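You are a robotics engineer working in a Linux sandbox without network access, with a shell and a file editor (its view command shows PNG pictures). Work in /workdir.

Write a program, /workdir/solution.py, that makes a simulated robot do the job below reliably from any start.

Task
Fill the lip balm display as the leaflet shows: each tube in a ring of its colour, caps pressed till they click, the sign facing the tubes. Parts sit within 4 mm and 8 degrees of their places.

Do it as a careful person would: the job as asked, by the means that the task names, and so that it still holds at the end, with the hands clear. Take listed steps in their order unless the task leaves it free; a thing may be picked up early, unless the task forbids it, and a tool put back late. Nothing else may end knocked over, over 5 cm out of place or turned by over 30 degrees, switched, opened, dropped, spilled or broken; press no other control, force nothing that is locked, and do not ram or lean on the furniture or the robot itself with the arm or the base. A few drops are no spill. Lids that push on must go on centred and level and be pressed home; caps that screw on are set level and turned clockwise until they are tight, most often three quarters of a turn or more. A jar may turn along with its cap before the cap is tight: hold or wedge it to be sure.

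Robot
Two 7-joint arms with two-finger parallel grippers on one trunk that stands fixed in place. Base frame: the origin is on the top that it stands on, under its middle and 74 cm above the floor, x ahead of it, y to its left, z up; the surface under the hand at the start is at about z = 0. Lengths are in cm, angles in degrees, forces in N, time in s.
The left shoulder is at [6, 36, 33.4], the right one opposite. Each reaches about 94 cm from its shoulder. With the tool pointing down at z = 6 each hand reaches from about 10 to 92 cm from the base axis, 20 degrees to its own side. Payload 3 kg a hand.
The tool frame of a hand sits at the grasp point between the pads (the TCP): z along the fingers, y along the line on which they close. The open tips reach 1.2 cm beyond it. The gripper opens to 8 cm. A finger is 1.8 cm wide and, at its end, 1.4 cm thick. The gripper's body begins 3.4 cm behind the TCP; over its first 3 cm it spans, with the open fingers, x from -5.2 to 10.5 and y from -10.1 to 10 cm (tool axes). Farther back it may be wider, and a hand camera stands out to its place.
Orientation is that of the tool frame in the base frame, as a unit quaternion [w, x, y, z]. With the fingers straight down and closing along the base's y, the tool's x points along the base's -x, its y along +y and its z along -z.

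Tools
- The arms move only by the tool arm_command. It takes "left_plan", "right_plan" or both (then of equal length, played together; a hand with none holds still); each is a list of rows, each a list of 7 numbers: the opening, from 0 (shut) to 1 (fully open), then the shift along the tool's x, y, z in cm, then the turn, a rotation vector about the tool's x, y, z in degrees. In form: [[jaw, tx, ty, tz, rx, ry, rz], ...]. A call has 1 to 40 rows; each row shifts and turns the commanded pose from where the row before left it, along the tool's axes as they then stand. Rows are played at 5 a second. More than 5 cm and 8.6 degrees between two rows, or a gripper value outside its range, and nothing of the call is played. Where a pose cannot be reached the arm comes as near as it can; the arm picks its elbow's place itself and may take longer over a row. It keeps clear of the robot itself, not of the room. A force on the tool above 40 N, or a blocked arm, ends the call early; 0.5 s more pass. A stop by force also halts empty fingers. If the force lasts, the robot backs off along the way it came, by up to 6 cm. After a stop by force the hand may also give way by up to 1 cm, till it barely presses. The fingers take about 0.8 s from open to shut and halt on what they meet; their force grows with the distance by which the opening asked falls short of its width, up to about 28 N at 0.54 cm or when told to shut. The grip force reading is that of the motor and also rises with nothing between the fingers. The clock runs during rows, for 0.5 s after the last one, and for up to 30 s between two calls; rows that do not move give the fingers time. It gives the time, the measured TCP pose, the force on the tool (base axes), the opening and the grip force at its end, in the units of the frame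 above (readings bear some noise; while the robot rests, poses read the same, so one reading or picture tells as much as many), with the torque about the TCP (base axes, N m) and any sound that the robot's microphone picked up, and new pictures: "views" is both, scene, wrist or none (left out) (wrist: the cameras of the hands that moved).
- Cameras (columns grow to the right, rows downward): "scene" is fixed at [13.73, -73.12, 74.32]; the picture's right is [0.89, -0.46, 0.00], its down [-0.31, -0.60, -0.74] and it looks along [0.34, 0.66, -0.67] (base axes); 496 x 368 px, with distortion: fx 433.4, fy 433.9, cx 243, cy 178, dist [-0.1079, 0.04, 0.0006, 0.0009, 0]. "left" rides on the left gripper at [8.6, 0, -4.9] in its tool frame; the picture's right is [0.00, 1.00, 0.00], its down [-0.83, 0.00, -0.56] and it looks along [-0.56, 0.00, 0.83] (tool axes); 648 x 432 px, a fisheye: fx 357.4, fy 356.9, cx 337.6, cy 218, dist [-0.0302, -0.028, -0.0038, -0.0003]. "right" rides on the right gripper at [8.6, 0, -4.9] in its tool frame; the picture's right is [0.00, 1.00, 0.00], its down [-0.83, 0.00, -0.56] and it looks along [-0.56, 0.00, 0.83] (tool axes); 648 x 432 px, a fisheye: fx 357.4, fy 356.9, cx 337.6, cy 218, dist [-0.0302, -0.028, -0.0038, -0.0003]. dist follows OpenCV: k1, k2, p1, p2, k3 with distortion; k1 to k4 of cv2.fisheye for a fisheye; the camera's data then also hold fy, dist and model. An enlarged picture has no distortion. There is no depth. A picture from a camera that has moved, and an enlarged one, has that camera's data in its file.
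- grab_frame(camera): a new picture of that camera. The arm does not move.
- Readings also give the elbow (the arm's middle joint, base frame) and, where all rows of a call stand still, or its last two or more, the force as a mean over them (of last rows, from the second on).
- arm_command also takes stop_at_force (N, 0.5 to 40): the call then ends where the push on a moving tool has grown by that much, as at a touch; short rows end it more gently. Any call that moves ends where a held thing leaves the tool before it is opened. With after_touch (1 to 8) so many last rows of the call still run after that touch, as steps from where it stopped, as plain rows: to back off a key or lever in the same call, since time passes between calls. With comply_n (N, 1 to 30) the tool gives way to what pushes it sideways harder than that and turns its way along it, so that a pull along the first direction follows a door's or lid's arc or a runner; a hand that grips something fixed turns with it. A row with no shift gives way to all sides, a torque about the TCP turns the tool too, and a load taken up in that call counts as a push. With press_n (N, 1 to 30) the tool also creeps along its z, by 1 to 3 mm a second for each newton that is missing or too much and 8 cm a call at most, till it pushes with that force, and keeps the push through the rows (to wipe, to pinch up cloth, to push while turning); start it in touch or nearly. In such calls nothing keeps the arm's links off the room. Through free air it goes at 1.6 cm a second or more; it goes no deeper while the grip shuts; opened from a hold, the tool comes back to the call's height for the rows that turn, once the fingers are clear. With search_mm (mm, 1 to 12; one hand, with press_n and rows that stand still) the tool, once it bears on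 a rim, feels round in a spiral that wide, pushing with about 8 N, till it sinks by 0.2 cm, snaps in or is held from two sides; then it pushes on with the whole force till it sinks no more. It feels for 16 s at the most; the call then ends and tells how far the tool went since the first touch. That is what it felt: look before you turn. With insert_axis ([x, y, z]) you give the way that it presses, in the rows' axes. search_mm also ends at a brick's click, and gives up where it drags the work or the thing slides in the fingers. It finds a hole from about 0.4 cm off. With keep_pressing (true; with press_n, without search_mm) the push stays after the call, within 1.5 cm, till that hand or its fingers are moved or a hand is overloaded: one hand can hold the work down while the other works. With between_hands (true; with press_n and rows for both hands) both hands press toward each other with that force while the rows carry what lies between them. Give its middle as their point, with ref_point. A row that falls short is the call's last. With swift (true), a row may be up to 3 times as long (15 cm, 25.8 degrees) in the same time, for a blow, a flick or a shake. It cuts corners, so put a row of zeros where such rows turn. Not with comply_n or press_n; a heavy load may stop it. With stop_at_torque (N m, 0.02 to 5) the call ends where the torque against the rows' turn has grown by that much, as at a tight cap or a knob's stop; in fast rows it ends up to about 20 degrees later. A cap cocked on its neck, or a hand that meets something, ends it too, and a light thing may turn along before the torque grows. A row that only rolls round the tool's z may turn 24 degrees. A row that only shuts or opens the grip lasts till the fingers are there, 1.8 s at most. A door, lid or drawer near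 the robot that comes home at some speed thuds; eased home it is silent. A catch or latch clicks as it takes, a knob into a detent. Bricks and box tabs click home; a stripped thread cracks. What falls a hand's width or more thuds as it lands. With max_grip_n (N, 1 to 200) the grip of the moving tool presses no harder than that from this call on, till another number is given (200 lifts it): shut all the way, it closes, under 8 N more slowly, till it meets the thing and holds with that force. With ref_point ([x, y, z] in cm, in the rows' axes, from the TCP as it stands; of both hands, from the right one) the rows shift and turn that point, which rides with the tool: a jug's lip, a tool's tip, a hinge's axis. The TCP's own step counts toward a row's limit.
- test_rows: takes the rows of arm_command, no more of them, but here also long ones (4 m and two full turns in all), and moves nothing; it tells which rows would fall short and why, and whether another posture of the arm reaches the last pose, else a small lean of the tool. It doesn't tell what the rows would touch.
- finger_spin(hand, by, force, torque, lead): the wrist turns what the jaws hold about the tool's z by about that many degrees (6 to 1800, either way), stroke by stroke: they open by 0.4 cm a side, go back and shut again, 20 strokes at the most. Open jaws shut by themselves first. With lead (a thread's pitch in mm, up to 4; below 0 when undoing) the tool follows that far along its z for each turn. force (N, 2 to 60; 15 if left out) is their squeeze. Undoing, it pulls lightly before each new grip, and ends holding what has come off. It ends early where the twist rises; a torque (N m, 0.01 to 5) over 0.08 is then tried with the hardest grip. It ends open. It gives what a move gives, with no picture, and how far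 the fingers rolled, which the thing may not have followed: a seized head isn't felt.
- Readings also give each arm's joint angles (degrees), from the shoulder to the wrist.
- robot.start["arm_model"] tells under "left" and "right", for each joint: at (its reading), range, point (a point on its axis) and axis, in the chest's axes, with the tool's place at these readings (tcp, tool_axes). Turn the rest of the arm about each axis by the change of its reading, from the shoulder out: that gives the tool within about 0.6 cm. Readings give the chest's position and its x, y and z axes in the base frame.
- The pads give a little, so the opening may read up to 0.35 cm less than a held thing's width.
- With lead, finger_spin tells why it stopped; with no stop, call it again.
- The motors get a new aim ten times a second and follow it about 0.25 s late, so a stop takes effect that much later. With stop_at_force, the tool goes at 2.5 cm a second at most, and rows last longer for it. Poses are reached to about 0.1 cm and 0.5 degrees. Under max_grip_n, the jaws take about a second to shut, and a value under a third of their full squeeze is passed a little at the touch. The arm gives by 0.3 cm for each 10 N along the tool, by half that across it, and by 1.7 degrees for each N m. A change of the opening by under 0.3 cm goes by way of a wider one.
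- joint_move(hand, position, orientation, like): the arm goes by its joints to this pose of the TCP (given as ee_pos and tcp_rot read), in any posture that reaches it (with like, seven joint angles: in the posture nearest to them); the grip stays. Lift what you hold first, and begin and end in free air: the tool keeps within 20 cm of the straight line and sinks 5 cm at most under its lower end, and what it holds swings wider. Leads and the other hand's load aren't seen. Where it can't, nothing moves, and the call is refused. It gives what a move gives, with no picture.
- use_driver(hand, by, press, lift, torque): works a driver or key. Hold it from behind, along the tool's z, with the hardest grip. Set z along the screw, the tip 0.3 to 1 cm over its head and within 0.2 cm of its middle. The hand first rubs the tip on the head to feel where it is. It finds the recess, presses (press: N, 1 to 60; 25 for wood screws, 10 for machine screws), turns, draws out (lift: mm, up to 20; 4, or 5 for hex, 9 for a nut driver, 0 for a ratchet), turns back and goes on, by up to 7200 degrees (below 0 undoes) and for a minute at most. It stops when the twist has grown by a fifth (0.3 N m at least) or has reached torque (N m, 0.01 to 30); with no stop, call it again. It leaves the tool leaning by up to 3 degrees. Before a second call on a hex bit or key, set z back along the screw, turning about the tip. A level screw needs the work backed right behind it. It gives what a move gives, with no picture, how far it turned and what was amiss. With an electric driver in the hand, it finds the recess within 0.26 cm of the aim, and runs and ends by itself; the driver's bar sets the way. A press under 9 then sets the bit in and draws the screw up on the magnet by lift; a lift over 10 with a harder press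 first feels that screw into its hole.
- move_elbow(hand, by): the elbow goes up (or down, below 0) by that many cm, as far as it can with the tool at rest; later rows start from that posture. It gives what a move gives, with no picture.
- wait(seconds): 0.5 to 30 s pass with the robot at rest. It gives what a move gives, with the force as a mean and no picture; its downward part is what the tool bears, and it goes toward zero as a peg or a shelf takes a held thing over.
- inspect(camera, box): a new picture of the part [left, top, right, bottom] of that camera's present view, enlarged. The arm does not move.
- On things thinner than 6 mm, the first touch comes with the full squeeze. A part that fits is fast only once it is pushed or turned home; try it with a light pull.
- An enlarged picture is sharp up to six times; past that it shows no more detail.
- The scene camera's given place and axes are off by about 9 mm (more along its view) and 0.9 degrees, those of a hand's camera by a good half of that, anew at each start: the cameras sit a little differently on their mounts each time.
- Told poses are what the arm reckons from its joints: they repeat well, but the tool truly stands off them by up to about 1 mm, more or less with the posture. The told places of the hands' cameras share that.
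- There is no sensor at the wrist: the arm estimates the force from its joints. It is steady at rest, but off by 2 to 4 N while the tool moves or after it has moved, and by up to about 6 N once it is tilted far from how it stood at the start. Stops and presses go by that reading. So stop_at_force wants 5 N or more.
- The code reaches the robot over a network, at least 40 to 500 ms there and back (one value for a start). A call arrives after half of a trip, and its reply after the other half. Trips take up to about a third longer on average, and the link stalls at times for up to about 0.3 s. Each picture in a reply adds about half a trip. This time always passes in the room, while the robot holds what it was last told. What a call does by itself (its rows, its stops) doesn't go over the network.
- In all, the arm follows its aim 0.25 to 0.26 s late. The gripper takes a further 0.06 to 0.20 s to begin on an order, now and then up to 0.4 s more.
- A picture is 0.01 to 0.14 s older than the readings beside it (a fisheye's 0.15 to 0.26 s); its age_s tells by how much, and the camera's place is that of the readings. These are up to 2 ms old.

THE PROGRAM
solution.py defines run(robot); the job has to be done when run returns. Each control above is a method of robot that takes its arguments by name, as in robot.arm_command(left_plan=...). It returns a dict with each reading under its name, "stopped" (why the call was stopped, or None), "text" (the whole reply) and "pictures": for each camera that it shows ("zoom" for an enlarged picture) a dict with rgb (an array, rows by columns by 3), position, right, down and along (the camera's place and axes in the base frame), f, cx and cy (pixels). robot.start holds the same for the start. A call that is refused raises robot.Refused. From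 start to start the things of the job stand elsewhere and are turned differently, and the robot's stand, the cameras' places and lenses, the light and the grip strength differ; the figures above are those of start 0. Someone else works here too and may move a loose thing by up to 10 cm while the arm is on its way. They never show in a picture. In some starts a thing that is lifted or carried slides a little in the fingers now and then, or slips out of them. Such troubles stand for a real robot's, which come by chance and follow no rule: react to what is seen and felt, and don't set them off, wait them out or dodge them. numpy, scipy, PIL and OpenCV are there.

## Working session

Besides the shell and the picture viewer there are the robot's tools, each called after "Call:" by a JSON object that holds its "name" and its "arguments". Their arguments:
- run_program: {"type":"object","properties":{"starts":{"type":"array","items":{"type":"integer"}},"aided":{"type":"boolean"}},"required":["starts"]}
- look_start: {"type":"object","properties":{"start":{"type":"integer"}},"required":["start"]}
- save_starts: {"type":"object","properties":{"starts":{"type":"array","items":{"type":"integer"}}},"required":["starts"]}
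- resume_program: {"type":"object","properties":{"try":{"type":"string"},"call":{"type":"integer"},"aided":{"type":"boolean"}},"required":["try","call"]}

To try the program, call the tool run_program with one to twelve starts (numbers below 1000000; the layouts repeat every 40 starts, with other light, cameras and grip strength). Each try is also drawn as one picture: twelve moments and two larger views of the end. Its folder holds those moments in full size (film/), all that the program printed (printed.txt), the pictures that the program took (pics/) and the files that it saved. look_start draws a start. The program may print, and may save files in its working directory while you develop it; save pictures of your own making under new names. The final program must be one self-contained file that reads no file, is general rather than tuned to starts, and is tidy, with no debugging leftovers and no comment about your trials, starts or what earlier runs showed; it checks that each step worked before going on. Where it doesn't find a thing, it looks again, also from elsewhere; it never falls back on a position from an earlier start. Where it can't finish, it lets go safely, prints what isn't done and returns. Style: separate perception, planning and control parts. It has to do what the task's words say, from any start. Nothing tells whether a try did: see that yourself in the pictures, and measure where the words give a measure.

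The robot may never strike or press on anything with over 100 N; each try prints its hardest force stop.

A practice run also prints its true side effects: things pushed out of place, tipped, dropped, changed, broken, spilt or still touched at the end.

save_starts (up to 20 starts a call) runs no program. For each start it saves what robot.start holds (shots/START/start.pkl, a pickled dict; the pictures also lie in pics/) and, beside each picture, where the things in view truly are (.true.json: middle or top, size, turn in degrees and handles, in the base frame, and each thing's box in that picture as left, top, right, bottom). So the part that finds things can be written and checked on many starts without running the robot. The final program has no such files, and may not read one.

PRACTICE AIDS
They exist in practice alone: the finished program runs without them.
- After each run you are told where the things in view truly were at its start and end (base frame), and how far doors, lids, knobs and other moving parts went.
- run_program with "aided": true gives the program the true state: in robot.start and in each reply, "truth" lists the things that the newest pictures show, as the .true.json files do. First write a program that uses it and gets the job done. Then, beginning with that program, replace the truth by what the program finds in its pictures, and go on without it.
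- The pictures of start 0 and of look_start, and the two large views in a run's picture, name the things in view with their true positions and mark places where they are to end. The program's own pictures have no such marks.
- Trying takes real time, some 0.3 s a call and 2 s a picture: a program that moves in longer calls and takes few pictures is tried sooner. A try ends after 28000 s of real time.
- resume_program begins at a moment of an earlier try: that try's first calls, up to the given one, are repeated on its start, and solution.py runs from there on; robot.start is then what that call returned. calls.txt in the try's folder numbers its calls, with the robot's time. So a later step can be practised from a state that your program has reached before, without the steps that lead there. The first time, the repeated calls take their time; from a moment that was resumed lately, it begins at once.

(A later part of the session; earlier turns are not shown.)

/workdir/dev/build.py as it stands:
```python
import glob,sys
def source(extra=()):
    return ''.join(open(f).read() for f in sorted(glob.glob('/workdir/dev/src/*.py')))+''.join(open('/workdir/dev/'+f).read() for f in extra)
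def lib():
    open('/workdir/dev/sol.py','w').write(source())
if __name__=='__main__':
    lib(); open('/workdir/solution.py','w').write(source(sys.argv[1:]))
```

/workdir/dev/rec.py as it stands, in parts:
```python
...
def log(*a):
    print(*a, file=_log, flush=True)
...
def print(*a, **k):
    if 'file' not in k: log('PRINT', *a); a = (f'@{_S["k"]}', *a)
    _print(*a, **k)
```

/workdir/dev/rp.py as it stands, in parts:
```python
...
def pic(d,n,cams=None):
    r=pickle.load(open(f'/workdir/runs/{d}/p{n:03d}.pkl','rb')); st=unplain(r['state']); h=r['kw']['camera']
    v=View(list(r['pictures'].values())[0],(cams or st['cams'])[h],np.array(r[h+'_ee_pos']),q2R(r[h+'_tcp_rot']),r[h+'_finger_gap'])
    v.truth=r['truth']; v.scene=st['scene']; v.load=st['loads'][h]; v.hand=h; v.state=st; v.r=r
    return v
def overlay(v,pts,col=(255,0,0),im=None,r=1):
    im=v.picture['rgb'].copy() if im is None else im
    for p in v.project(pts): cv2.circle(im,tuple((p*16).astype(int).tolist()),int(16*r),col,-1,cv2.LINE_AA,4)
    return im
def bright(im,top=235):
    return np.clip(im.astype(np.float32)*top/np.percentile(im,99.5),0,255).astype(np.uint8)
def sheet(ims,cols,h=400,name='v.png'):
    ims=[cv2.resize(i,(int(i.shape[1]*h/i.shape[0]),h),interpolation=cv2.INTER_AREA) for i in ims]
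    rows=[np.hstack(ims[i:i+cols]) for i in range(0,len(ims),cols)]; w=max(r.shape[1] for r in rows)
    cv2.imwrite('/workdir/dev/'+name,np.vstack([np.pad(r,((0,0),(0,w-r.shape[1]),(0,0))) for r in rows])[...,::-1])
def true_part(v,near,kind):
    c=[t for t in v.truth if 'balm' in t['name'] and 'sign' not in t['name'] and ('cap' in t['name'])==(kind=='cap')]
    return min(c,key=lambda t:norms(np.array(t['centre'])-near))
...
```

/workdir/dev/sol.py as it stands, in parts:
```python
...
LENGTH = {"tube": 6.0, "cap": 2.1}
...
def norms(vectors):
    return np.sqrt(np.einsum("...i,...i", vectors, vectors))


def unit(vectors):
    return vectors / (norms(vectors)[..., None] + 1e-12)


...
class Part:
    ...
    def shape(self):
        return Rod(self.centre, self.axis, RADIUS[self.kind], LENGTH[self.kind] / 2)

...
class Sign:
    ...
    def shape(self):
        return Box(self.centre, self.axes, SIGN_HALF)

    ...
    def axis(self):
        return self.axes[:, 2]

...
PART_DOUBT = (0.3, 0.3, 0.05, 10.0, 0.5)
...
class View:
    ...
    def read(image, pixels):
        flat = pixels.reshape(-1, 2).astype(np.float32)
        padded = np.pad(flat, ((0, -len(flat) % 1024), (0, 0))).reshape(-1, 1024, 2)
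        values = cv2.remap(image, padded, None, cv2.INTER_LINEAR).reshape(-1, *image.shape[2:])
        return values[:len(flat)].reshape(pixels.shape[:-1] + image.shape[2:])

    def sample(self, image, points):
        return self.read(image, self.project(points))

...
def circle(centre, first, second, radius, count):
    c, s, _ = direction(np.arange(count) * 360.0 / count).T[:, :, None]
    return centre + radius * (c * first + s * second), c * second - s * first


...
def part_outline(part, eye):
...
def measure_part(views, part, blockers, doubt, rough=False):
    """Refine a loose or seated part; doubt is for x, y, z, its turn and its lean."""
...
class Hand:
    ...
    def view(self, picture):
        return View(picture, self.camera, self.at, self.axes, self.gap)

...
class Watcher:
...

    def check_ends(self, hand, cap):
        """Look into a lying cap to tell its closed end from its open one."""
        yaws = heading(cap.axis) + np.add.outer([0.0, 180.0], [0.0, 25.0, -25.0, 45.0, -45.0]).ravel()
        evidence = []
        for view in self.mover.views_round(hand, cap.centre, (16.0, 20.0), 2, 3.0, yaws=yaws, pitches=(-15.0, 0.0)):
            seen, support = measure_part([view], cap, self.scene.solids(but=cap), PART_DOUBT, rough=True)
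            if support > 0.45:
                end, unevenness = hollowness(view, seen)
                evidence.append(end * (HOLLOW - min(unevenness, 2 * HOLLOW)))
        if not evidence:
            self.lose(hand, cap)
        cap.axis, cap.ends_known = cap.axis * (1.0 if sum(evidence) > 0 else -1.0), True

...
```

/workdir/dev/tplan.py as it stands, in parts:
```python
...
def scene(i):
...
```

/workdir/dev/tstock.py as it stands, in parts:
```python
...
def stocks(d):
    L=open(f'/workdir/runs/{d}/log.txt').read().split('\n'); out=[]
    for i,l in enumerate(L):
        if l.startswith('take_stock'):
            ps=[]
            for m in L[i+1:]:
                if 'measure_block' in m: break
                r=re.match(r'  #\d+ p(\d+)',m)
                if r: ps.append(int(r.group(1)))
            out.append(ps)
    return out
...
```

```bash
cd /workdir/dev; cat > tlook.py <<'EOF'
import re,glob,sys,numpy as np
rows=[]
for f in sorted(glob.glob('/workdir/runs/%s/log.txt'%sys.argv[1])):
    L=[l for l in open(f).read().split('\n') if not re.match(r'  #\d+ t',l)]
    for i,l in enumerate(L):
        if l.startswith('pick') and 'sign' not in l:
            ms=[]
            for m in L[i+1:]:
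                if not m.startswith(' '): break
                if 'measure_part' in m: ms.append(m)
            for k,m in enumerate(ms):
                r=re.search(r'sup (\S+) err \[(.*?)\]',m)
                if r: rows.append((k,'cap' if 'cap' in m else 'tube',float(r.group(1)),np.linalg.norm(np.array(r.group(2).split(),float)[:2]),f.split('/')[3],l.split()[1]))
for k in (0,1):
  for kind in ('tube','cap'):
    R=[r for r in rows if r[0]==k and r[1]==kind]; good=sorted(r[2] for r in R if r[3]<0.5)
    print(k,kind,len(R),'low sup',good[:8],'err pct',np.round(np.percentile([r[3] for r in R if r[3]<.5],[50,90,100]),2),'bad',[(r[2],round(r[3],1),r[4][4:],r[5]) for r in R if r[3]>=0.5])
EOF
python tlook.py '014_*'; grep -h -E 'hollowness' -B2 ../runs/014_*/log.txt | cut -c1-140; grep -c -i -E 'slip|thud' ../runs/014_*/log.txt; grep -h measure_load ../runs/014_*/log.txt | python -c "
import sys,re,numpy as np
for l in sys.stdin:
    r=re.search(r' d \[(.*?)\] (\S+) sup (\S+) err \[(.*?)\]',l)
    if r:
        d=np.array(r.group(1).split(),float); e=np.array(r.group(4).split(),float)
        if np.linalg.norm(d)>0.45 or float(r.group(2))>6 or float(r.group(3))<0.55 or np.linalg.norm(e)>0.4: print(l.strip()[:170])
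"
```

```text
0 tube 80 low sup [0.43, 0.47, 0.48, 0.49, 0.5, 0.54, 0.55, 0.55] err pct [0.09 0.15 0.42] bad [(0.56, np.float64(0.5), 'start85', '@248')]
0 cap 100 low sup [0.0, 0.0, 0.0, 0.0, 0.0, 0.0, 0.0, 0.0] err pct [0.1  0.18 0.25] bad []
1 tube 77 low sup [0.71, 0.75, 0.77, 0.77, 0.77, 0.81, 0.82, 0.82] err pct [0.08 0.16 0.33] bad []
1 cap 90 low sup [0.52, 0.52, 0.77, 0.79, 0.8, 0.82, 0.83, 0.83] err pct [0.08 0.14 0.26] bad [(0.0, np.float64(5.0), 'start105', '@201'), (0.0, np.float64(5.6), 'start80', '@324'), (0.0, np.float64(5.8), 'start93', '@226')]
  #402 p091 [282, 163, 390, 271]
    measure_part white cap [23.32 20.53  1.  ] d [ 0.25  0.1  -0.01] sup 0.66 err [0.22 0.03 0.2 ] yaw -87.0 tilt 89
    hollowness 1.0 0.21
--
  #439 p099 [284, 163, 392, 271]
    measure_part white cap [ 39.97 -13.93   0.89] d [ 0.05 -0.04 -0.  ] sup 0.80 err [0.07 0.07 0.09] yaw -12.0 tilt 90
    hollowness -1.0 0.42
    measure_part white cap [ 39.95 -13.95   0.89] d [ 0.02 -0.06 -0.  ] sup 0.68 err [0.05 0.05 0.09] yaw -12.0 tilt 90
    hollowness 1.0 0.56
--
  #477 p107 [283, 162, 391, 270]
    measure_part white cap [ 40.01 -14.01   0.85] d [ 0.16 -0.05 -0.01] sup 0.78 err [-0.09 -0.01  0.05] yaw 69.0 tilt 90
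    hollowness -1.0 0.15
    measure_part white cap [ 39.98 -13.95   0.85] d [ 0.13  0.02 -0.01] sup 0.83 err [-0.12  0.05  0.05] yaw 69.0 tilt 90
    hollowness 1.0 0.42
--
  #705 p206 [272, 149, 404, 281]
    measure_part white cap [34.11  5.8   0.81] d [ 0.04 -0.13 -0.01] sup 0.72 err [ 0.01 -0.1   0.01] yaw 95.0 tilt 89
    hollowness -1.0 0.1
    measure_part white cap [33.97  5.79  0.8 ] d [-0.11 -0.13 -0.02] sup 0.69 err [-0.13 -0.11  0.  ] yaw 95.0 tilt 89
    hollowness 1.0 0.21
--
  #748 p214 [283, 163, 391, 271]
    measure_part white cap [47.86 -1.55  0.8 ] d [ 0.05  0.27 -0.02] sup 0.83 err [-0.04  0.05  0.  ] yaw -169.0 tilt 90
    hollowness 1.0 0.34
    measure_part white cap [47.87 -1.56  0.81] d [ 0.06  0.26 -0.01] sup 0.75 err [-0.03  0.04  0.01] yaw -169.0 tilt 90
    hollowness -1.0 0.08
--
  #791 p222 [282, 160, 390, 268]
    measure_part white cap [47.91 -1.68  0.8 ] d [ 0.1   0.2  -0.02] sup 0.85 err [0.01 0.12 0.  ] yaw 28.0 tilt 90
    hollowness 1.0 0.35
    measure_part white cap [47.91 -1.67  0.81] d [ 0.1   0.22 -0.01] sup 0.75 err [0.01 0.13 0.01] yaw 28.0 tilt 90
    hollowness -1.0 0.08
--
  #826 p230 [282, 162, 390, 270]
    measure_part white cap [48.09 -1.86  0.81] d [ 0.05  0.07 -0.01] sup 0.98 err [-0.01  0.04  0.01] yaw 106.0 tilt 90
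    hollowness -1.0 0.44
    measure_part white cap [48.1  -1.88  0.81] d [ 0.06  0.05 -0.01] sup 0.98 err [0.   0.02 0.01] yaw 106.0 tilt 90
    hollowness 1.0 0.09
--
  #471 p120 [281, 159, 389, 267]
    measure_part white cap [18.67 32.76  0.82] d [0.09 0.02 0.  ] sup 0.80 err [0.07 0.06 0.02] yaw 145.0 tilt 90
    hollowness -1.0 0.16
--
  #560 p144 [281, 162, 389, 270]
    measure_part white cap [18.68 32.73  0.82] d [0.14 0.03 0.  ] sup 0.80 err [0.08 0.03 0.02] yaw 145.0 tilt 90
    hollowness -1.0 0.15
--
  #605 p152 [281, 162, 389, 270]
    measure_part white cap [21.95  2.07  0.89] d [ 0.18  0.15 -0.01] sup 0.97 err [-0.05  0.07  0.09] yaw 60.0 tilt 90
    hollowness 1.0 0.06
    measure_part white cap [21.99  2.04  0.87] d [ 0.22  0.12 -0.02] sup 0.92 err [-0.01  0.04  0.07] yaw 60.0 tilt 90
    hollowness -1.0 0.39
--
  #641 p160 [271, 153, 403, 285]
    measure_part white cap [22.05  1.87  0.83] d [0.01 0.19 0.01] sup 0.88 err [0.05 0.07 0.03] yaw 5.0 tilt 90
    hollowness -1.0 0.91
    measure_part white cap [22.05  1.81  0.82] d [ 0.02  0.12 -0.  ] sup 0.97 err [0.05 0.01 0.02] yaw 5.0 tilt 90
    hollowness 1.0 0.09
--
  #367 p085 [283, 162, 391, 270]
    measure_part white cap [50.05 23.04  0.84] d [ 0.13  0.08 -0.02] sup 0.97 err [0.05 0.04 0.04] yaw -86.0 tilt 90
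    hollowness -1.0 0.64
    measure_part white cap [50.15 23.09  0.83] d [ 0.23  0.13 -0.02] sup 0.92 err [0.15 0.09 0.03] yaw -86.0 tilt 90
    hollowness 1.0 0.19
--
  #402 p093 [283, 162, 391, 270]
    measure_part white cap [21.87  0.11  0.81] d [ 0.09 -0.04 -0.01] sup 0.74 err [0.07 0.11 0.01] yaw -150.0 tilt 90
    hollowness 1.0 0.34
    measure_part white cap [21.94  0.06  0.8 ] d [ 0.17 -0.09 -0.02] sup 0.75 err [0.14 0.06 0.  ] yaw -150.0 tilt 90
    hollowness -1.0 0.06
../runs/014_start104/log.txt:0
../runs/014_start105/log.txt:0
../runs/014_start110/log.txt:0
../runs/014_start117/log.txt:0
../runs/014_start80/log.txt:0
../runs/014_start82/log.txt:0
../runs/014_start83/log.txt:0
../runs/014_start84/log.txt:0
../runs/014_start85/log.txt:0
../runs/014_start89/log.txt:0
../runs/014_start93/log.txt:0
../runs/014_start96/log.txt:0
measure_load [-0.15 -0.    1.07] -11.8 d [-0.16 -0.03 -0.15] 6.2 sup 0.79 err [ 0.   -0.03  0.11] yaw -100.0 tilt 4 own 5.8
measure_load [0.03 0.01 1.4 ] 20.0 d [-0.34  0.01  0.23] 0.4 sup 0.86 err [-0.33 -0.26 -0.15] yaw -21.0 tilt 1 own 0.5
measure_load [-0.04 -0.02  0.73] -1.5 d [-0.21 -0.02 -0.49] 11.4 sup 0.71 err [-0.05 -0.    0.46] yaw -96.0 tilt 0 own 11.5
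measure_load [0.13 0.   1.13] 8.0 d [0.18 0.03 0.4 ] 9.6 sup 0.88 err [-0.08  0.08  0.03] yaw -96.0 tilt 11 own 9.5
measure_load [-0.54  0.05  0.41] -87.6 d [-0.32  0.05  0.01] 7.1 sup 0.92 err [-0.    0.13  0.1 ] yaw -103.0 tilt 87 own 87.4
measure_load [-0.02 -0.06  3.77] 0.1 d [-0.06 -0.04 -0.  ] 0.0 sup 0.49 err [-0.08 -0.13  0.01] yaw 6.0 tilt 0 own 0.6
measure_load [-0.16  0.1   1.26] 56.1 d [0.05 0.1  0.36] 1.5 sup 0.64 err [ 0.06 -0.16 -0.37] yaw 156.0 tilt 86 own 90.9
measure_load [-0.24  0.02  1.  ] -10.6 d [-0.22  0.02 -0.15] 10.7 sup 0.84 err [-0.1  -0.41  0.2 ] yaw -149.0 tilt 0 own 10.4
measure_load [0.14 0.06 0.98] -1.4 d [ 0.38  0.05 -0.02] 9.2 sup 0.93 err [ 0.09 -0.06  0.2 ] yaw -149.0 tilt 10 own 8.9
measure_load [ 0.07 -0.01  1.11] 20.8 d [-0.14 -0.01  0.05] 0.8 sup 0.93 err [ 0.04 -0.39  0.08] yaw -128.0 tilt 0 own 0.6
```

```bash
cd /workdir/dev; for a in "82 700 870" "105 395 520" "85 360 440" "84 556 680"; do set -- $a; echo == $1; ./lg 014_start$1 $2 $3 190 | grep -E '^pick|^put_down|^fit|find_parts|PRINT|measure_load' | cut -c1-170 | head -24; done; cat > t3.py <<'EOF'
from rp import *
ims=[]
for d in sorted(glob.glob('/workdir/runs/014_*')):
    d=d.split('/')[-1]; L=open(f'/workdir/runs/{d}/log.txt').read().split('\n')
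    for i,l in enumerate(L):
        if l.startswith('check_ends'):
            for m in L[i+1:]:
                if not m.startswith(' '): break
                r=re.match(r'  #\d+ p(\d+)',m)
                if r:
                    v=pic(d,int(r.group(1))); im=v.picture['rgb']; h=im.shape[0]; im=np.ascontiguousarray(bright(im[h//5:-h//5,h//5:-h//5]))
                    cv2.putText(im,d[9:]+':'+r.group(1),(5,25),0,0.8,(255,0,0),2); ims.append(im)
print(len(ims)); sheet(ims,8,210)
EOF
python t3.py
```

```text
== 82
pick @706 left white cap [34.08  5.92  0.82] pose [34.12  5.73  1.4 ] -77 0.0 gap 3.2 cost 4.4
    find_parts wL(33.9,5.8)0.89
put_down @717
    measure_load [0.13 0.09 0.72] 85.3 d [-0.07  0.09  0.1 ] 4.4 sup 0.88 err [ 0.03 -0.22 -0.12] yaw 22.0 tilt 89 own 85.3
    find_parts wL(47.8,-1.8)0.85
pick @753 left white cap [47.81 -1.81  0.82] pose [47.92 -2.16  1.7 ] -65 35.0 gap 3.7 cost 1.7
    find_parts wL(47.8,-1.8)0.96
put_down @763
    measure_load [-0.16  0.1   1.26] 56.1 d [0.05 0.1  0.36] 1.5 sup 0.64 err [ 0.06 -0.16 -0.37] yaw 156.0 tilt 86 own 90.9
    find_parts wL(47.8,-1.9)0.76
pick @794 right white cap [47.81 -1.89  0.82] pose [48.   -2.21  1.7 ] -60 35.0 gap 3.2 cost 1.1
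    find_parts wL(47.7,-1.7)0.88
put_down @804
    measure_load [-0.2  -0.03  0.99] 53.2 d [ 0.   -0.03 -0.  ] 1.5 sup 1.00 err [-0.01  0.03  0.02] yaw 37.0 tilt 89 own 88.3
    find_parts wL(48.0,-1.9)0.77
pick @827 right white cap [48.04 -1.93  0.82] pose [48.14 -1.53  1.68] 75 45.0 gap 3.2 cost 0.0
    find_parts wL(47.9,-2.0)0.93
put_down @837
    measure_load [-0.38  0.01  0.93] 43.8 d [-0.02  0.01  0.06] 1.0 sup 1.00 err [ 0.04 -0.02 -0.07] yaw -114.0 tilt 89 own 88.7
    find_parts w(48.4,-2.0)0.65
pick @856 left white cap [48.43 -1.96  1.05] pose [48.43 -1.96  1.7 ] 270 0.0 gap 3.2 cost 0.0
    find_parts w(48.3,-2.2)0.89
fit @866
    measure_load [-0.02  0.06  0.72] -0.3 d [-0.06  0.06  0.06] 0.3 sup 0.85 err [ 0.02 -0.09 -0.05] yaw -20.0 tilt 0 own 0.3
== 105
pick @404 right white cap [23.07 20.43  1.01] pose [22.88 20.41  1.43] -10 0.0 gap 3.7 cost 6.1
    find_parts wL(23.1,20.5)0.96
put_down @415
    measure_load [-0.54  0.05  0.41] -87.6 d [-0.32  0.05  0.01] 7.1 sup 0.92 err [-0.    0.13  0.1 ] yaw -103.0 tilt 87 own 87.4
    find_parts wL(39.9,-13.9)0.87
pick @442 left white cap [ 39.92 -13.89   0.89] pose [ 39.84 -14.25   1.73] -103 35.0 gap 3.2 cost 1.6
    find_parts w(39.8,-13.8)0.71
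put_down @452
    measure_load [-0.17  0.02  0.92] 52.9 d [ 0.    0.02 -0.04] 0.1 sup 0.98 err [-0.03  0.01 -0.09] yaw -11.0 tilt 89 own 87.7
    find_parts wL(39.9,-14.0)0.69
pick @478 left white cap [ 39.85 -13.96   0.86] pose [ 40.2  -14.09   1.74] -20 35.0 gap 3.2 cost 0.9
    find_parts w(40.0,-13.9)0.77
put_down @488
    measure_load [-0.17  0.03  0.98] 52.5 d [0.03 0.03 0.03] 2.3 sup 0.98 err [-0.08  0.06 -0.06] yaw 73.0 tilt 89 own 87.5
    find_parts w(18.2,-14.0)0.59
pick @505 left white cap [ 18.18 -14.     1.05] pose [ 18.21 -13.96   1.7 ] 230 -10.0 gap 3.2 cost 1.3
    find_parts wL(18.0,-14.7)0.38
fit @514
    measure_load [-0.04  0.03  0.73] 10.1 d [-0.06  0.03  0.02] 0.1 sup 0.89 err [-0.14  0.03 -0.02] yaw -102.0 tilt 0 own 0.3
    measure_load [0.03 0.04 0.66] 10.6 d [ 0.06  0.01 -0.06] 0.6 sup 0.96 err [-0.12 -0.07  0.03] yaw -102.0 tilt 0 own 0.3
== 85
pick @370 right white cap [49.92 22.96  0.86] pose [50.12 22.98  1.44] 185 0.0 gap 3.2 cost 2.9
    find_parts w(49.9,22.9)0.89
put_down @380
    measure_load [-0.33  0.02  0.6 ] -90.0 d [-0.09  0.02  0.03] 0.0 sup 0.98 err [ 0.17 -0.02 -0.11] yaw -85.0 tilt 90 own 90.1
    find_parts wL(21.8,0.1)0.81
pick @405 left white cap [21.78  0.15  0.82] pose [22.01 -0.19  1.68] -55 45.0 gap 3.2 cost 1.3
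    find_parts wL(21.6,0.0)0.96
put_down @415
    measure_load [-0.24  0.02  0.83] 41.0 d [-0.02  0.02 -0.01] 3.7 sup 1.00 err [ 0.03  0.01 -0.01] yaw -149.0 tilt 89 own 86.2
    find_parts w(22.0,-0.6)0.63
pick @434 left white cap [22.04 -0.57  1.05] pose [22.04 -0.57  1.7 ] 250 0.0 gap 3.2 cost 0.5
    find_parts w(22.0,-0.7)0.96 wL(13.2,-6.5)0.25
== 84
    find_parts wL(18.5,32.7)0.92
PRINT the white cap is no longer as it was seen
pick @567 left white cap [18.54 32.7   0.82] pose [18.73 32.58  1.66] 328 50.0 gap 3.7 cost 8.4
    find_parts wL(18.5,32.5)0.89
put_down @577
    measure_load [-0.53 -0.    0.79] -180.0 d [-0.07 -0.    0.06] 0.0 sup 1.00 err [-0.12  0.04 -0.03] yaw 145.0 tilt 90 own 90.0
    find_parts wL(21.8,1.9)0.87
pick @606 right white cap [21.78  1.93  0.9 ] pose [21.6   2.02  1.48] 150 0.0 gap 3.2 cost 2.9
    find_parts wL(21.9,2.0)0.96
put_down @616
    measure_load [ 0.08 -0.04  0.71] 85.1 d [-0.09 -0.04  0.07] 4.7 sup 0.84 err [-0.12  0.05 -0.03] yaw 68.0 tilt 90 own 85.0
    find_parts wL(22.0,1.7)0.73
pick @642 right white cap [22.04  1.69  0.82] pose [21.93  2.04  1.7 ] 107 35.0 gap 3.2 cost 2.0
    find_parts wL(22.0,1.8)0.96
put_down @653
    measure_load [-0.18 -0.06  0.96] 52.5 d [ 0.01 -0.06  0.04] 2.4 sup 0.96 err [0.06 0.05 0.01] yaw 125.0 tilt 89 own 87.5
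    find_parts w(22.7,1.8)0.73
pick @670 right white cap [22.71  1.82  1.05] pose [22.71  1.82  1.7 ] 110 0.0 gap 3.2 cost 0.4
    find_parts w(22.7,2.0)0.96
fit @679
24
```

View /workdir/dev/v.png

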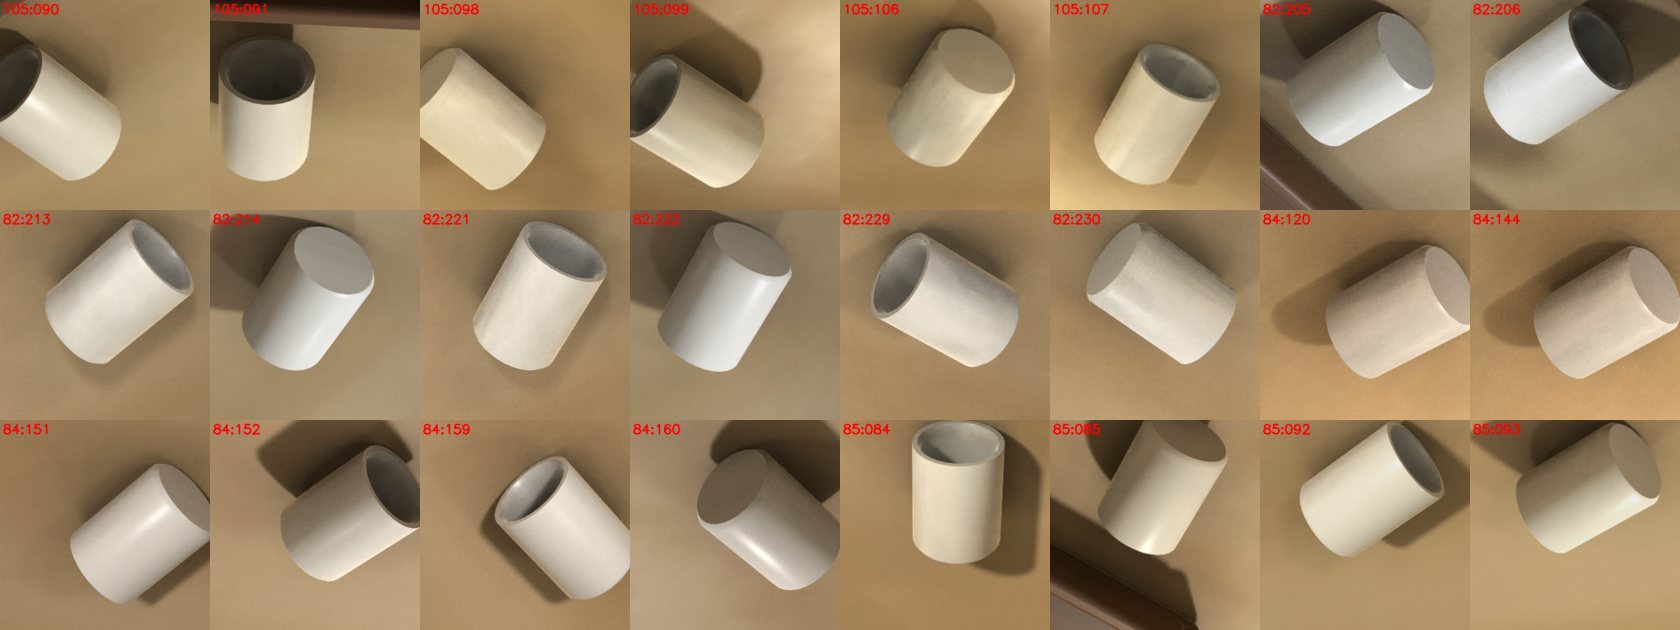

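```bash
cd /workdir/dev; cat > thol.py <<'EOF'
from rp import *
OPEN={'105':(90,91,99,107),'82':(206,213,221,229),'84':(152,159),'85':(84,92)}
def hol(view,cap,R=0.5):
    end=np.sign((view.eye-cap.centre)@cap.axis)
    first,second=np.linalg.svd(cap.axis[None])[2][1:]
    middle=cap.centre+end*cap.axis*LENGTH['cap']/2
    disc=np.vstack([circle(middle,first,second,r,24)[0] for r in np.linspace(R/4,R,4)])
    scale=view.focal[0]/norms(view.eye-middle)
    log=np.log(cv2.GaussianBlur(view.picture['rgb'].astype(np.float32).mean(-1),(0,0),0.035*scale)+8)
    g=np.hypot(*np.gradient(log)).astype(np.float32)*scale
    s=view.sample(g,disc)
    return np.percentile(s,40),np.percentile(s,60),abs(unit(view.eye-cap.centre)@cap.axis),scale
neg=[]
for d in sorted(glob.glob('/workdir/runs/014_*')):
    d=d.split('/')[-1]; L=open(f'/workdir/runs/{d}/log.txt').read().split('\n')
    for i,l in enumerate(L):
        if l.startswith('check_ends'):
            for m in L[i+1:]:
                if not m.startswith(' '): break
                r=re.match(r'  #\d+ p(\d+)',m)
                if r:
                    n=int(r.group(1)); v=pic(d,n)
                    k=min((p for p in v.scene.loose if not p.upright and p.kind=='cap'),key=lambda p:norms(p.centre-v.tool_at))
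                    p,s=measure_part([v],k,[],PART_DOUBT,rough=True)
                    print(d[9:],n,'OPEN  ' if n in OPEN[d[9:]] else 'closed',np.array(hol(v,p)),round(s,2))
        if l.startswith('pick') and 'cap' in l:
            for m in L[i+1:]:
                if not m.startswith(' '): break
                r=re.match(r'  #\d+ p(\d+) \[',m)
                if r:
                    v=pic(d,int(r.group(1))); k=min((p for p in v.scene.loose if p.kind=='cap'),key=lambda p:norms(p.centre-v.tool_at))
                    if k.upright:
                        p,s=measure_part([v],k,[],PART_DOUBT,rough=True)
                        if s>.45: neg.append((*hol(v,p),int(d[9:]),int(r.group(1))))
neg=np.array(neg); print(len(neg)); print(neg[np.argsort(-neg[:,0])[:10]]); print(np.percentile(neg[:,0],[50,75,90]))
EOF
OMP_NUM_THREADS=1 python thol.py
```

```text
105 90 OPEN   [  0.53   0.68   0.36 107.08] 0.66
105 91 OPEN   [  0.47   0.63   0.63 109.23] 0.34
105 98 closed [  0.11   0.16   0.42 107.19] 0.8
105 99 OPEN   [  1.08   1.36   0.48 106.97] 0.68
105 106 closed [  0.16   0.2    0.68 106.19] 0.78
105 107 OPEN   [  0.77   0.93   0.52 103.19] 0.83
82 205 closed [  0.17   0.23   0.51 108.8 ] 0.72
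82 206 OPEN   [  0.47   0.56   0.52 111.04] 0.69
82 213 OPEN   [  0.86   0.98   0.38 108.99] 0.83
82 214 closed [  0.11   0.16   0.68 110.28] 0.75
82 221 OPEN   [  0.68   1.     0.49 109.08] 0.85
82 222 closed [  0.2    0.27   0.49 109.06] 0.75
82 229 OPEN   [  0.88   1.     0.48 108.96] 0.98
82 230 closed [  0.26   0.3    0.35 109.17] 0.98
84 120 closed [  0.2    0.22   0.46 108.74] 0.8
84 144 closed [  0.18   0.21   0.49 107.46] 0.8
84 151 closed [  0.21   0.27   0.38 107.01] 0.97
84 152 OPEN   [  0.72   0.95   0.51 108.38] 0.92
84 159 OPEN   [  1.02   1.28   0.46 106.46] 0.88
84 160 closed [  0.08   0.15   0.61 111.32] 0.97
85 84 OPEN   [  0.55   0.64   0.54 105.8 ] 0.97
85 85 closed [  0.33   0.45   0.48 106.19] 0.92
85 92 OPEN   [  1.     1.11   0.35 104.72] 0.74
85 93 closed [  0.13   0.17   0.48 105.87] 0.75
75
[[  1.36   1.86   0.43 122.25 105.    81.  ]
 [  1.17   1.47   0.48 126.76  82.   201.  ]
 [  0.62   0.74   0.69 115.12 110.    80.  ]
 [  0.3    0.36   0.56 112.92  83.    56.  ]
 [  0.27   0.46   0.69 121.49  93.    46.  ]
 [  0.27   0.43   0.7  122.91  96.    46.  ]
 [  0.26   0.31   0.33 117.67  93.    86.  ]
 [  0.25   0.62   0.7  125.18  82.   238.  ]
 [  0.24   0.49   0.67 127.07  96.    56.  ]
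 [  0.24   0.44   0.7  122.08  93.    61.  ]]
[0.13 0.19 0.25]
```

```bash
cd /workdir/dev; cat > t4.py <<'EOF'
from rp import *
ims=[]
for s,n in ((105,81),(82,201),(110,80),(105,91),(83,56)):
    v=pic(f'014_start{s}',n); k=min((p for p in v.scene.loose if p.kind=='cap'),key=lambda p:norms(p.centre-v.tool_at))
    p,sup=measure_part([v],k,[],PART_DOUBT,rough=True); o=part_outline(p,v.eye); t=true_part(v,p.centre,'cap')
    print(s,n,sup,k.centre,p.centre,t['centre']); ims.append(overlay(v,o[0][o[2]],im=bright(v.picture['rgb']),r=2))
sheet(ims,5,340)
EOF
python t4.py
```

```text
105 81 0.9692307692307692 [21.   29.    1.05] [21.2  29.11  1.12] [21.1, 29.0, 1.1]
82 201 0.9384615384615385 [18.04 23.43  1.05] [18.17 23.53  1.  ] [18.2, 23.5, 1.1]
110 80 0.9384615384615385 [52.42 43.61  1.05] [52.36 43.58  1.08] [52.5, 43.5, 1.1]
105 91 0.3384615384615385 [23.07 20.43  1.01] [23.26 20.52  1.  ] [23.1, 20.5, 0.8]
83 56 0.8307692307692308 [37.93 12.75  1.55] [37.82 12.72  1.53] [37.9, 12.8, 1.6]
```

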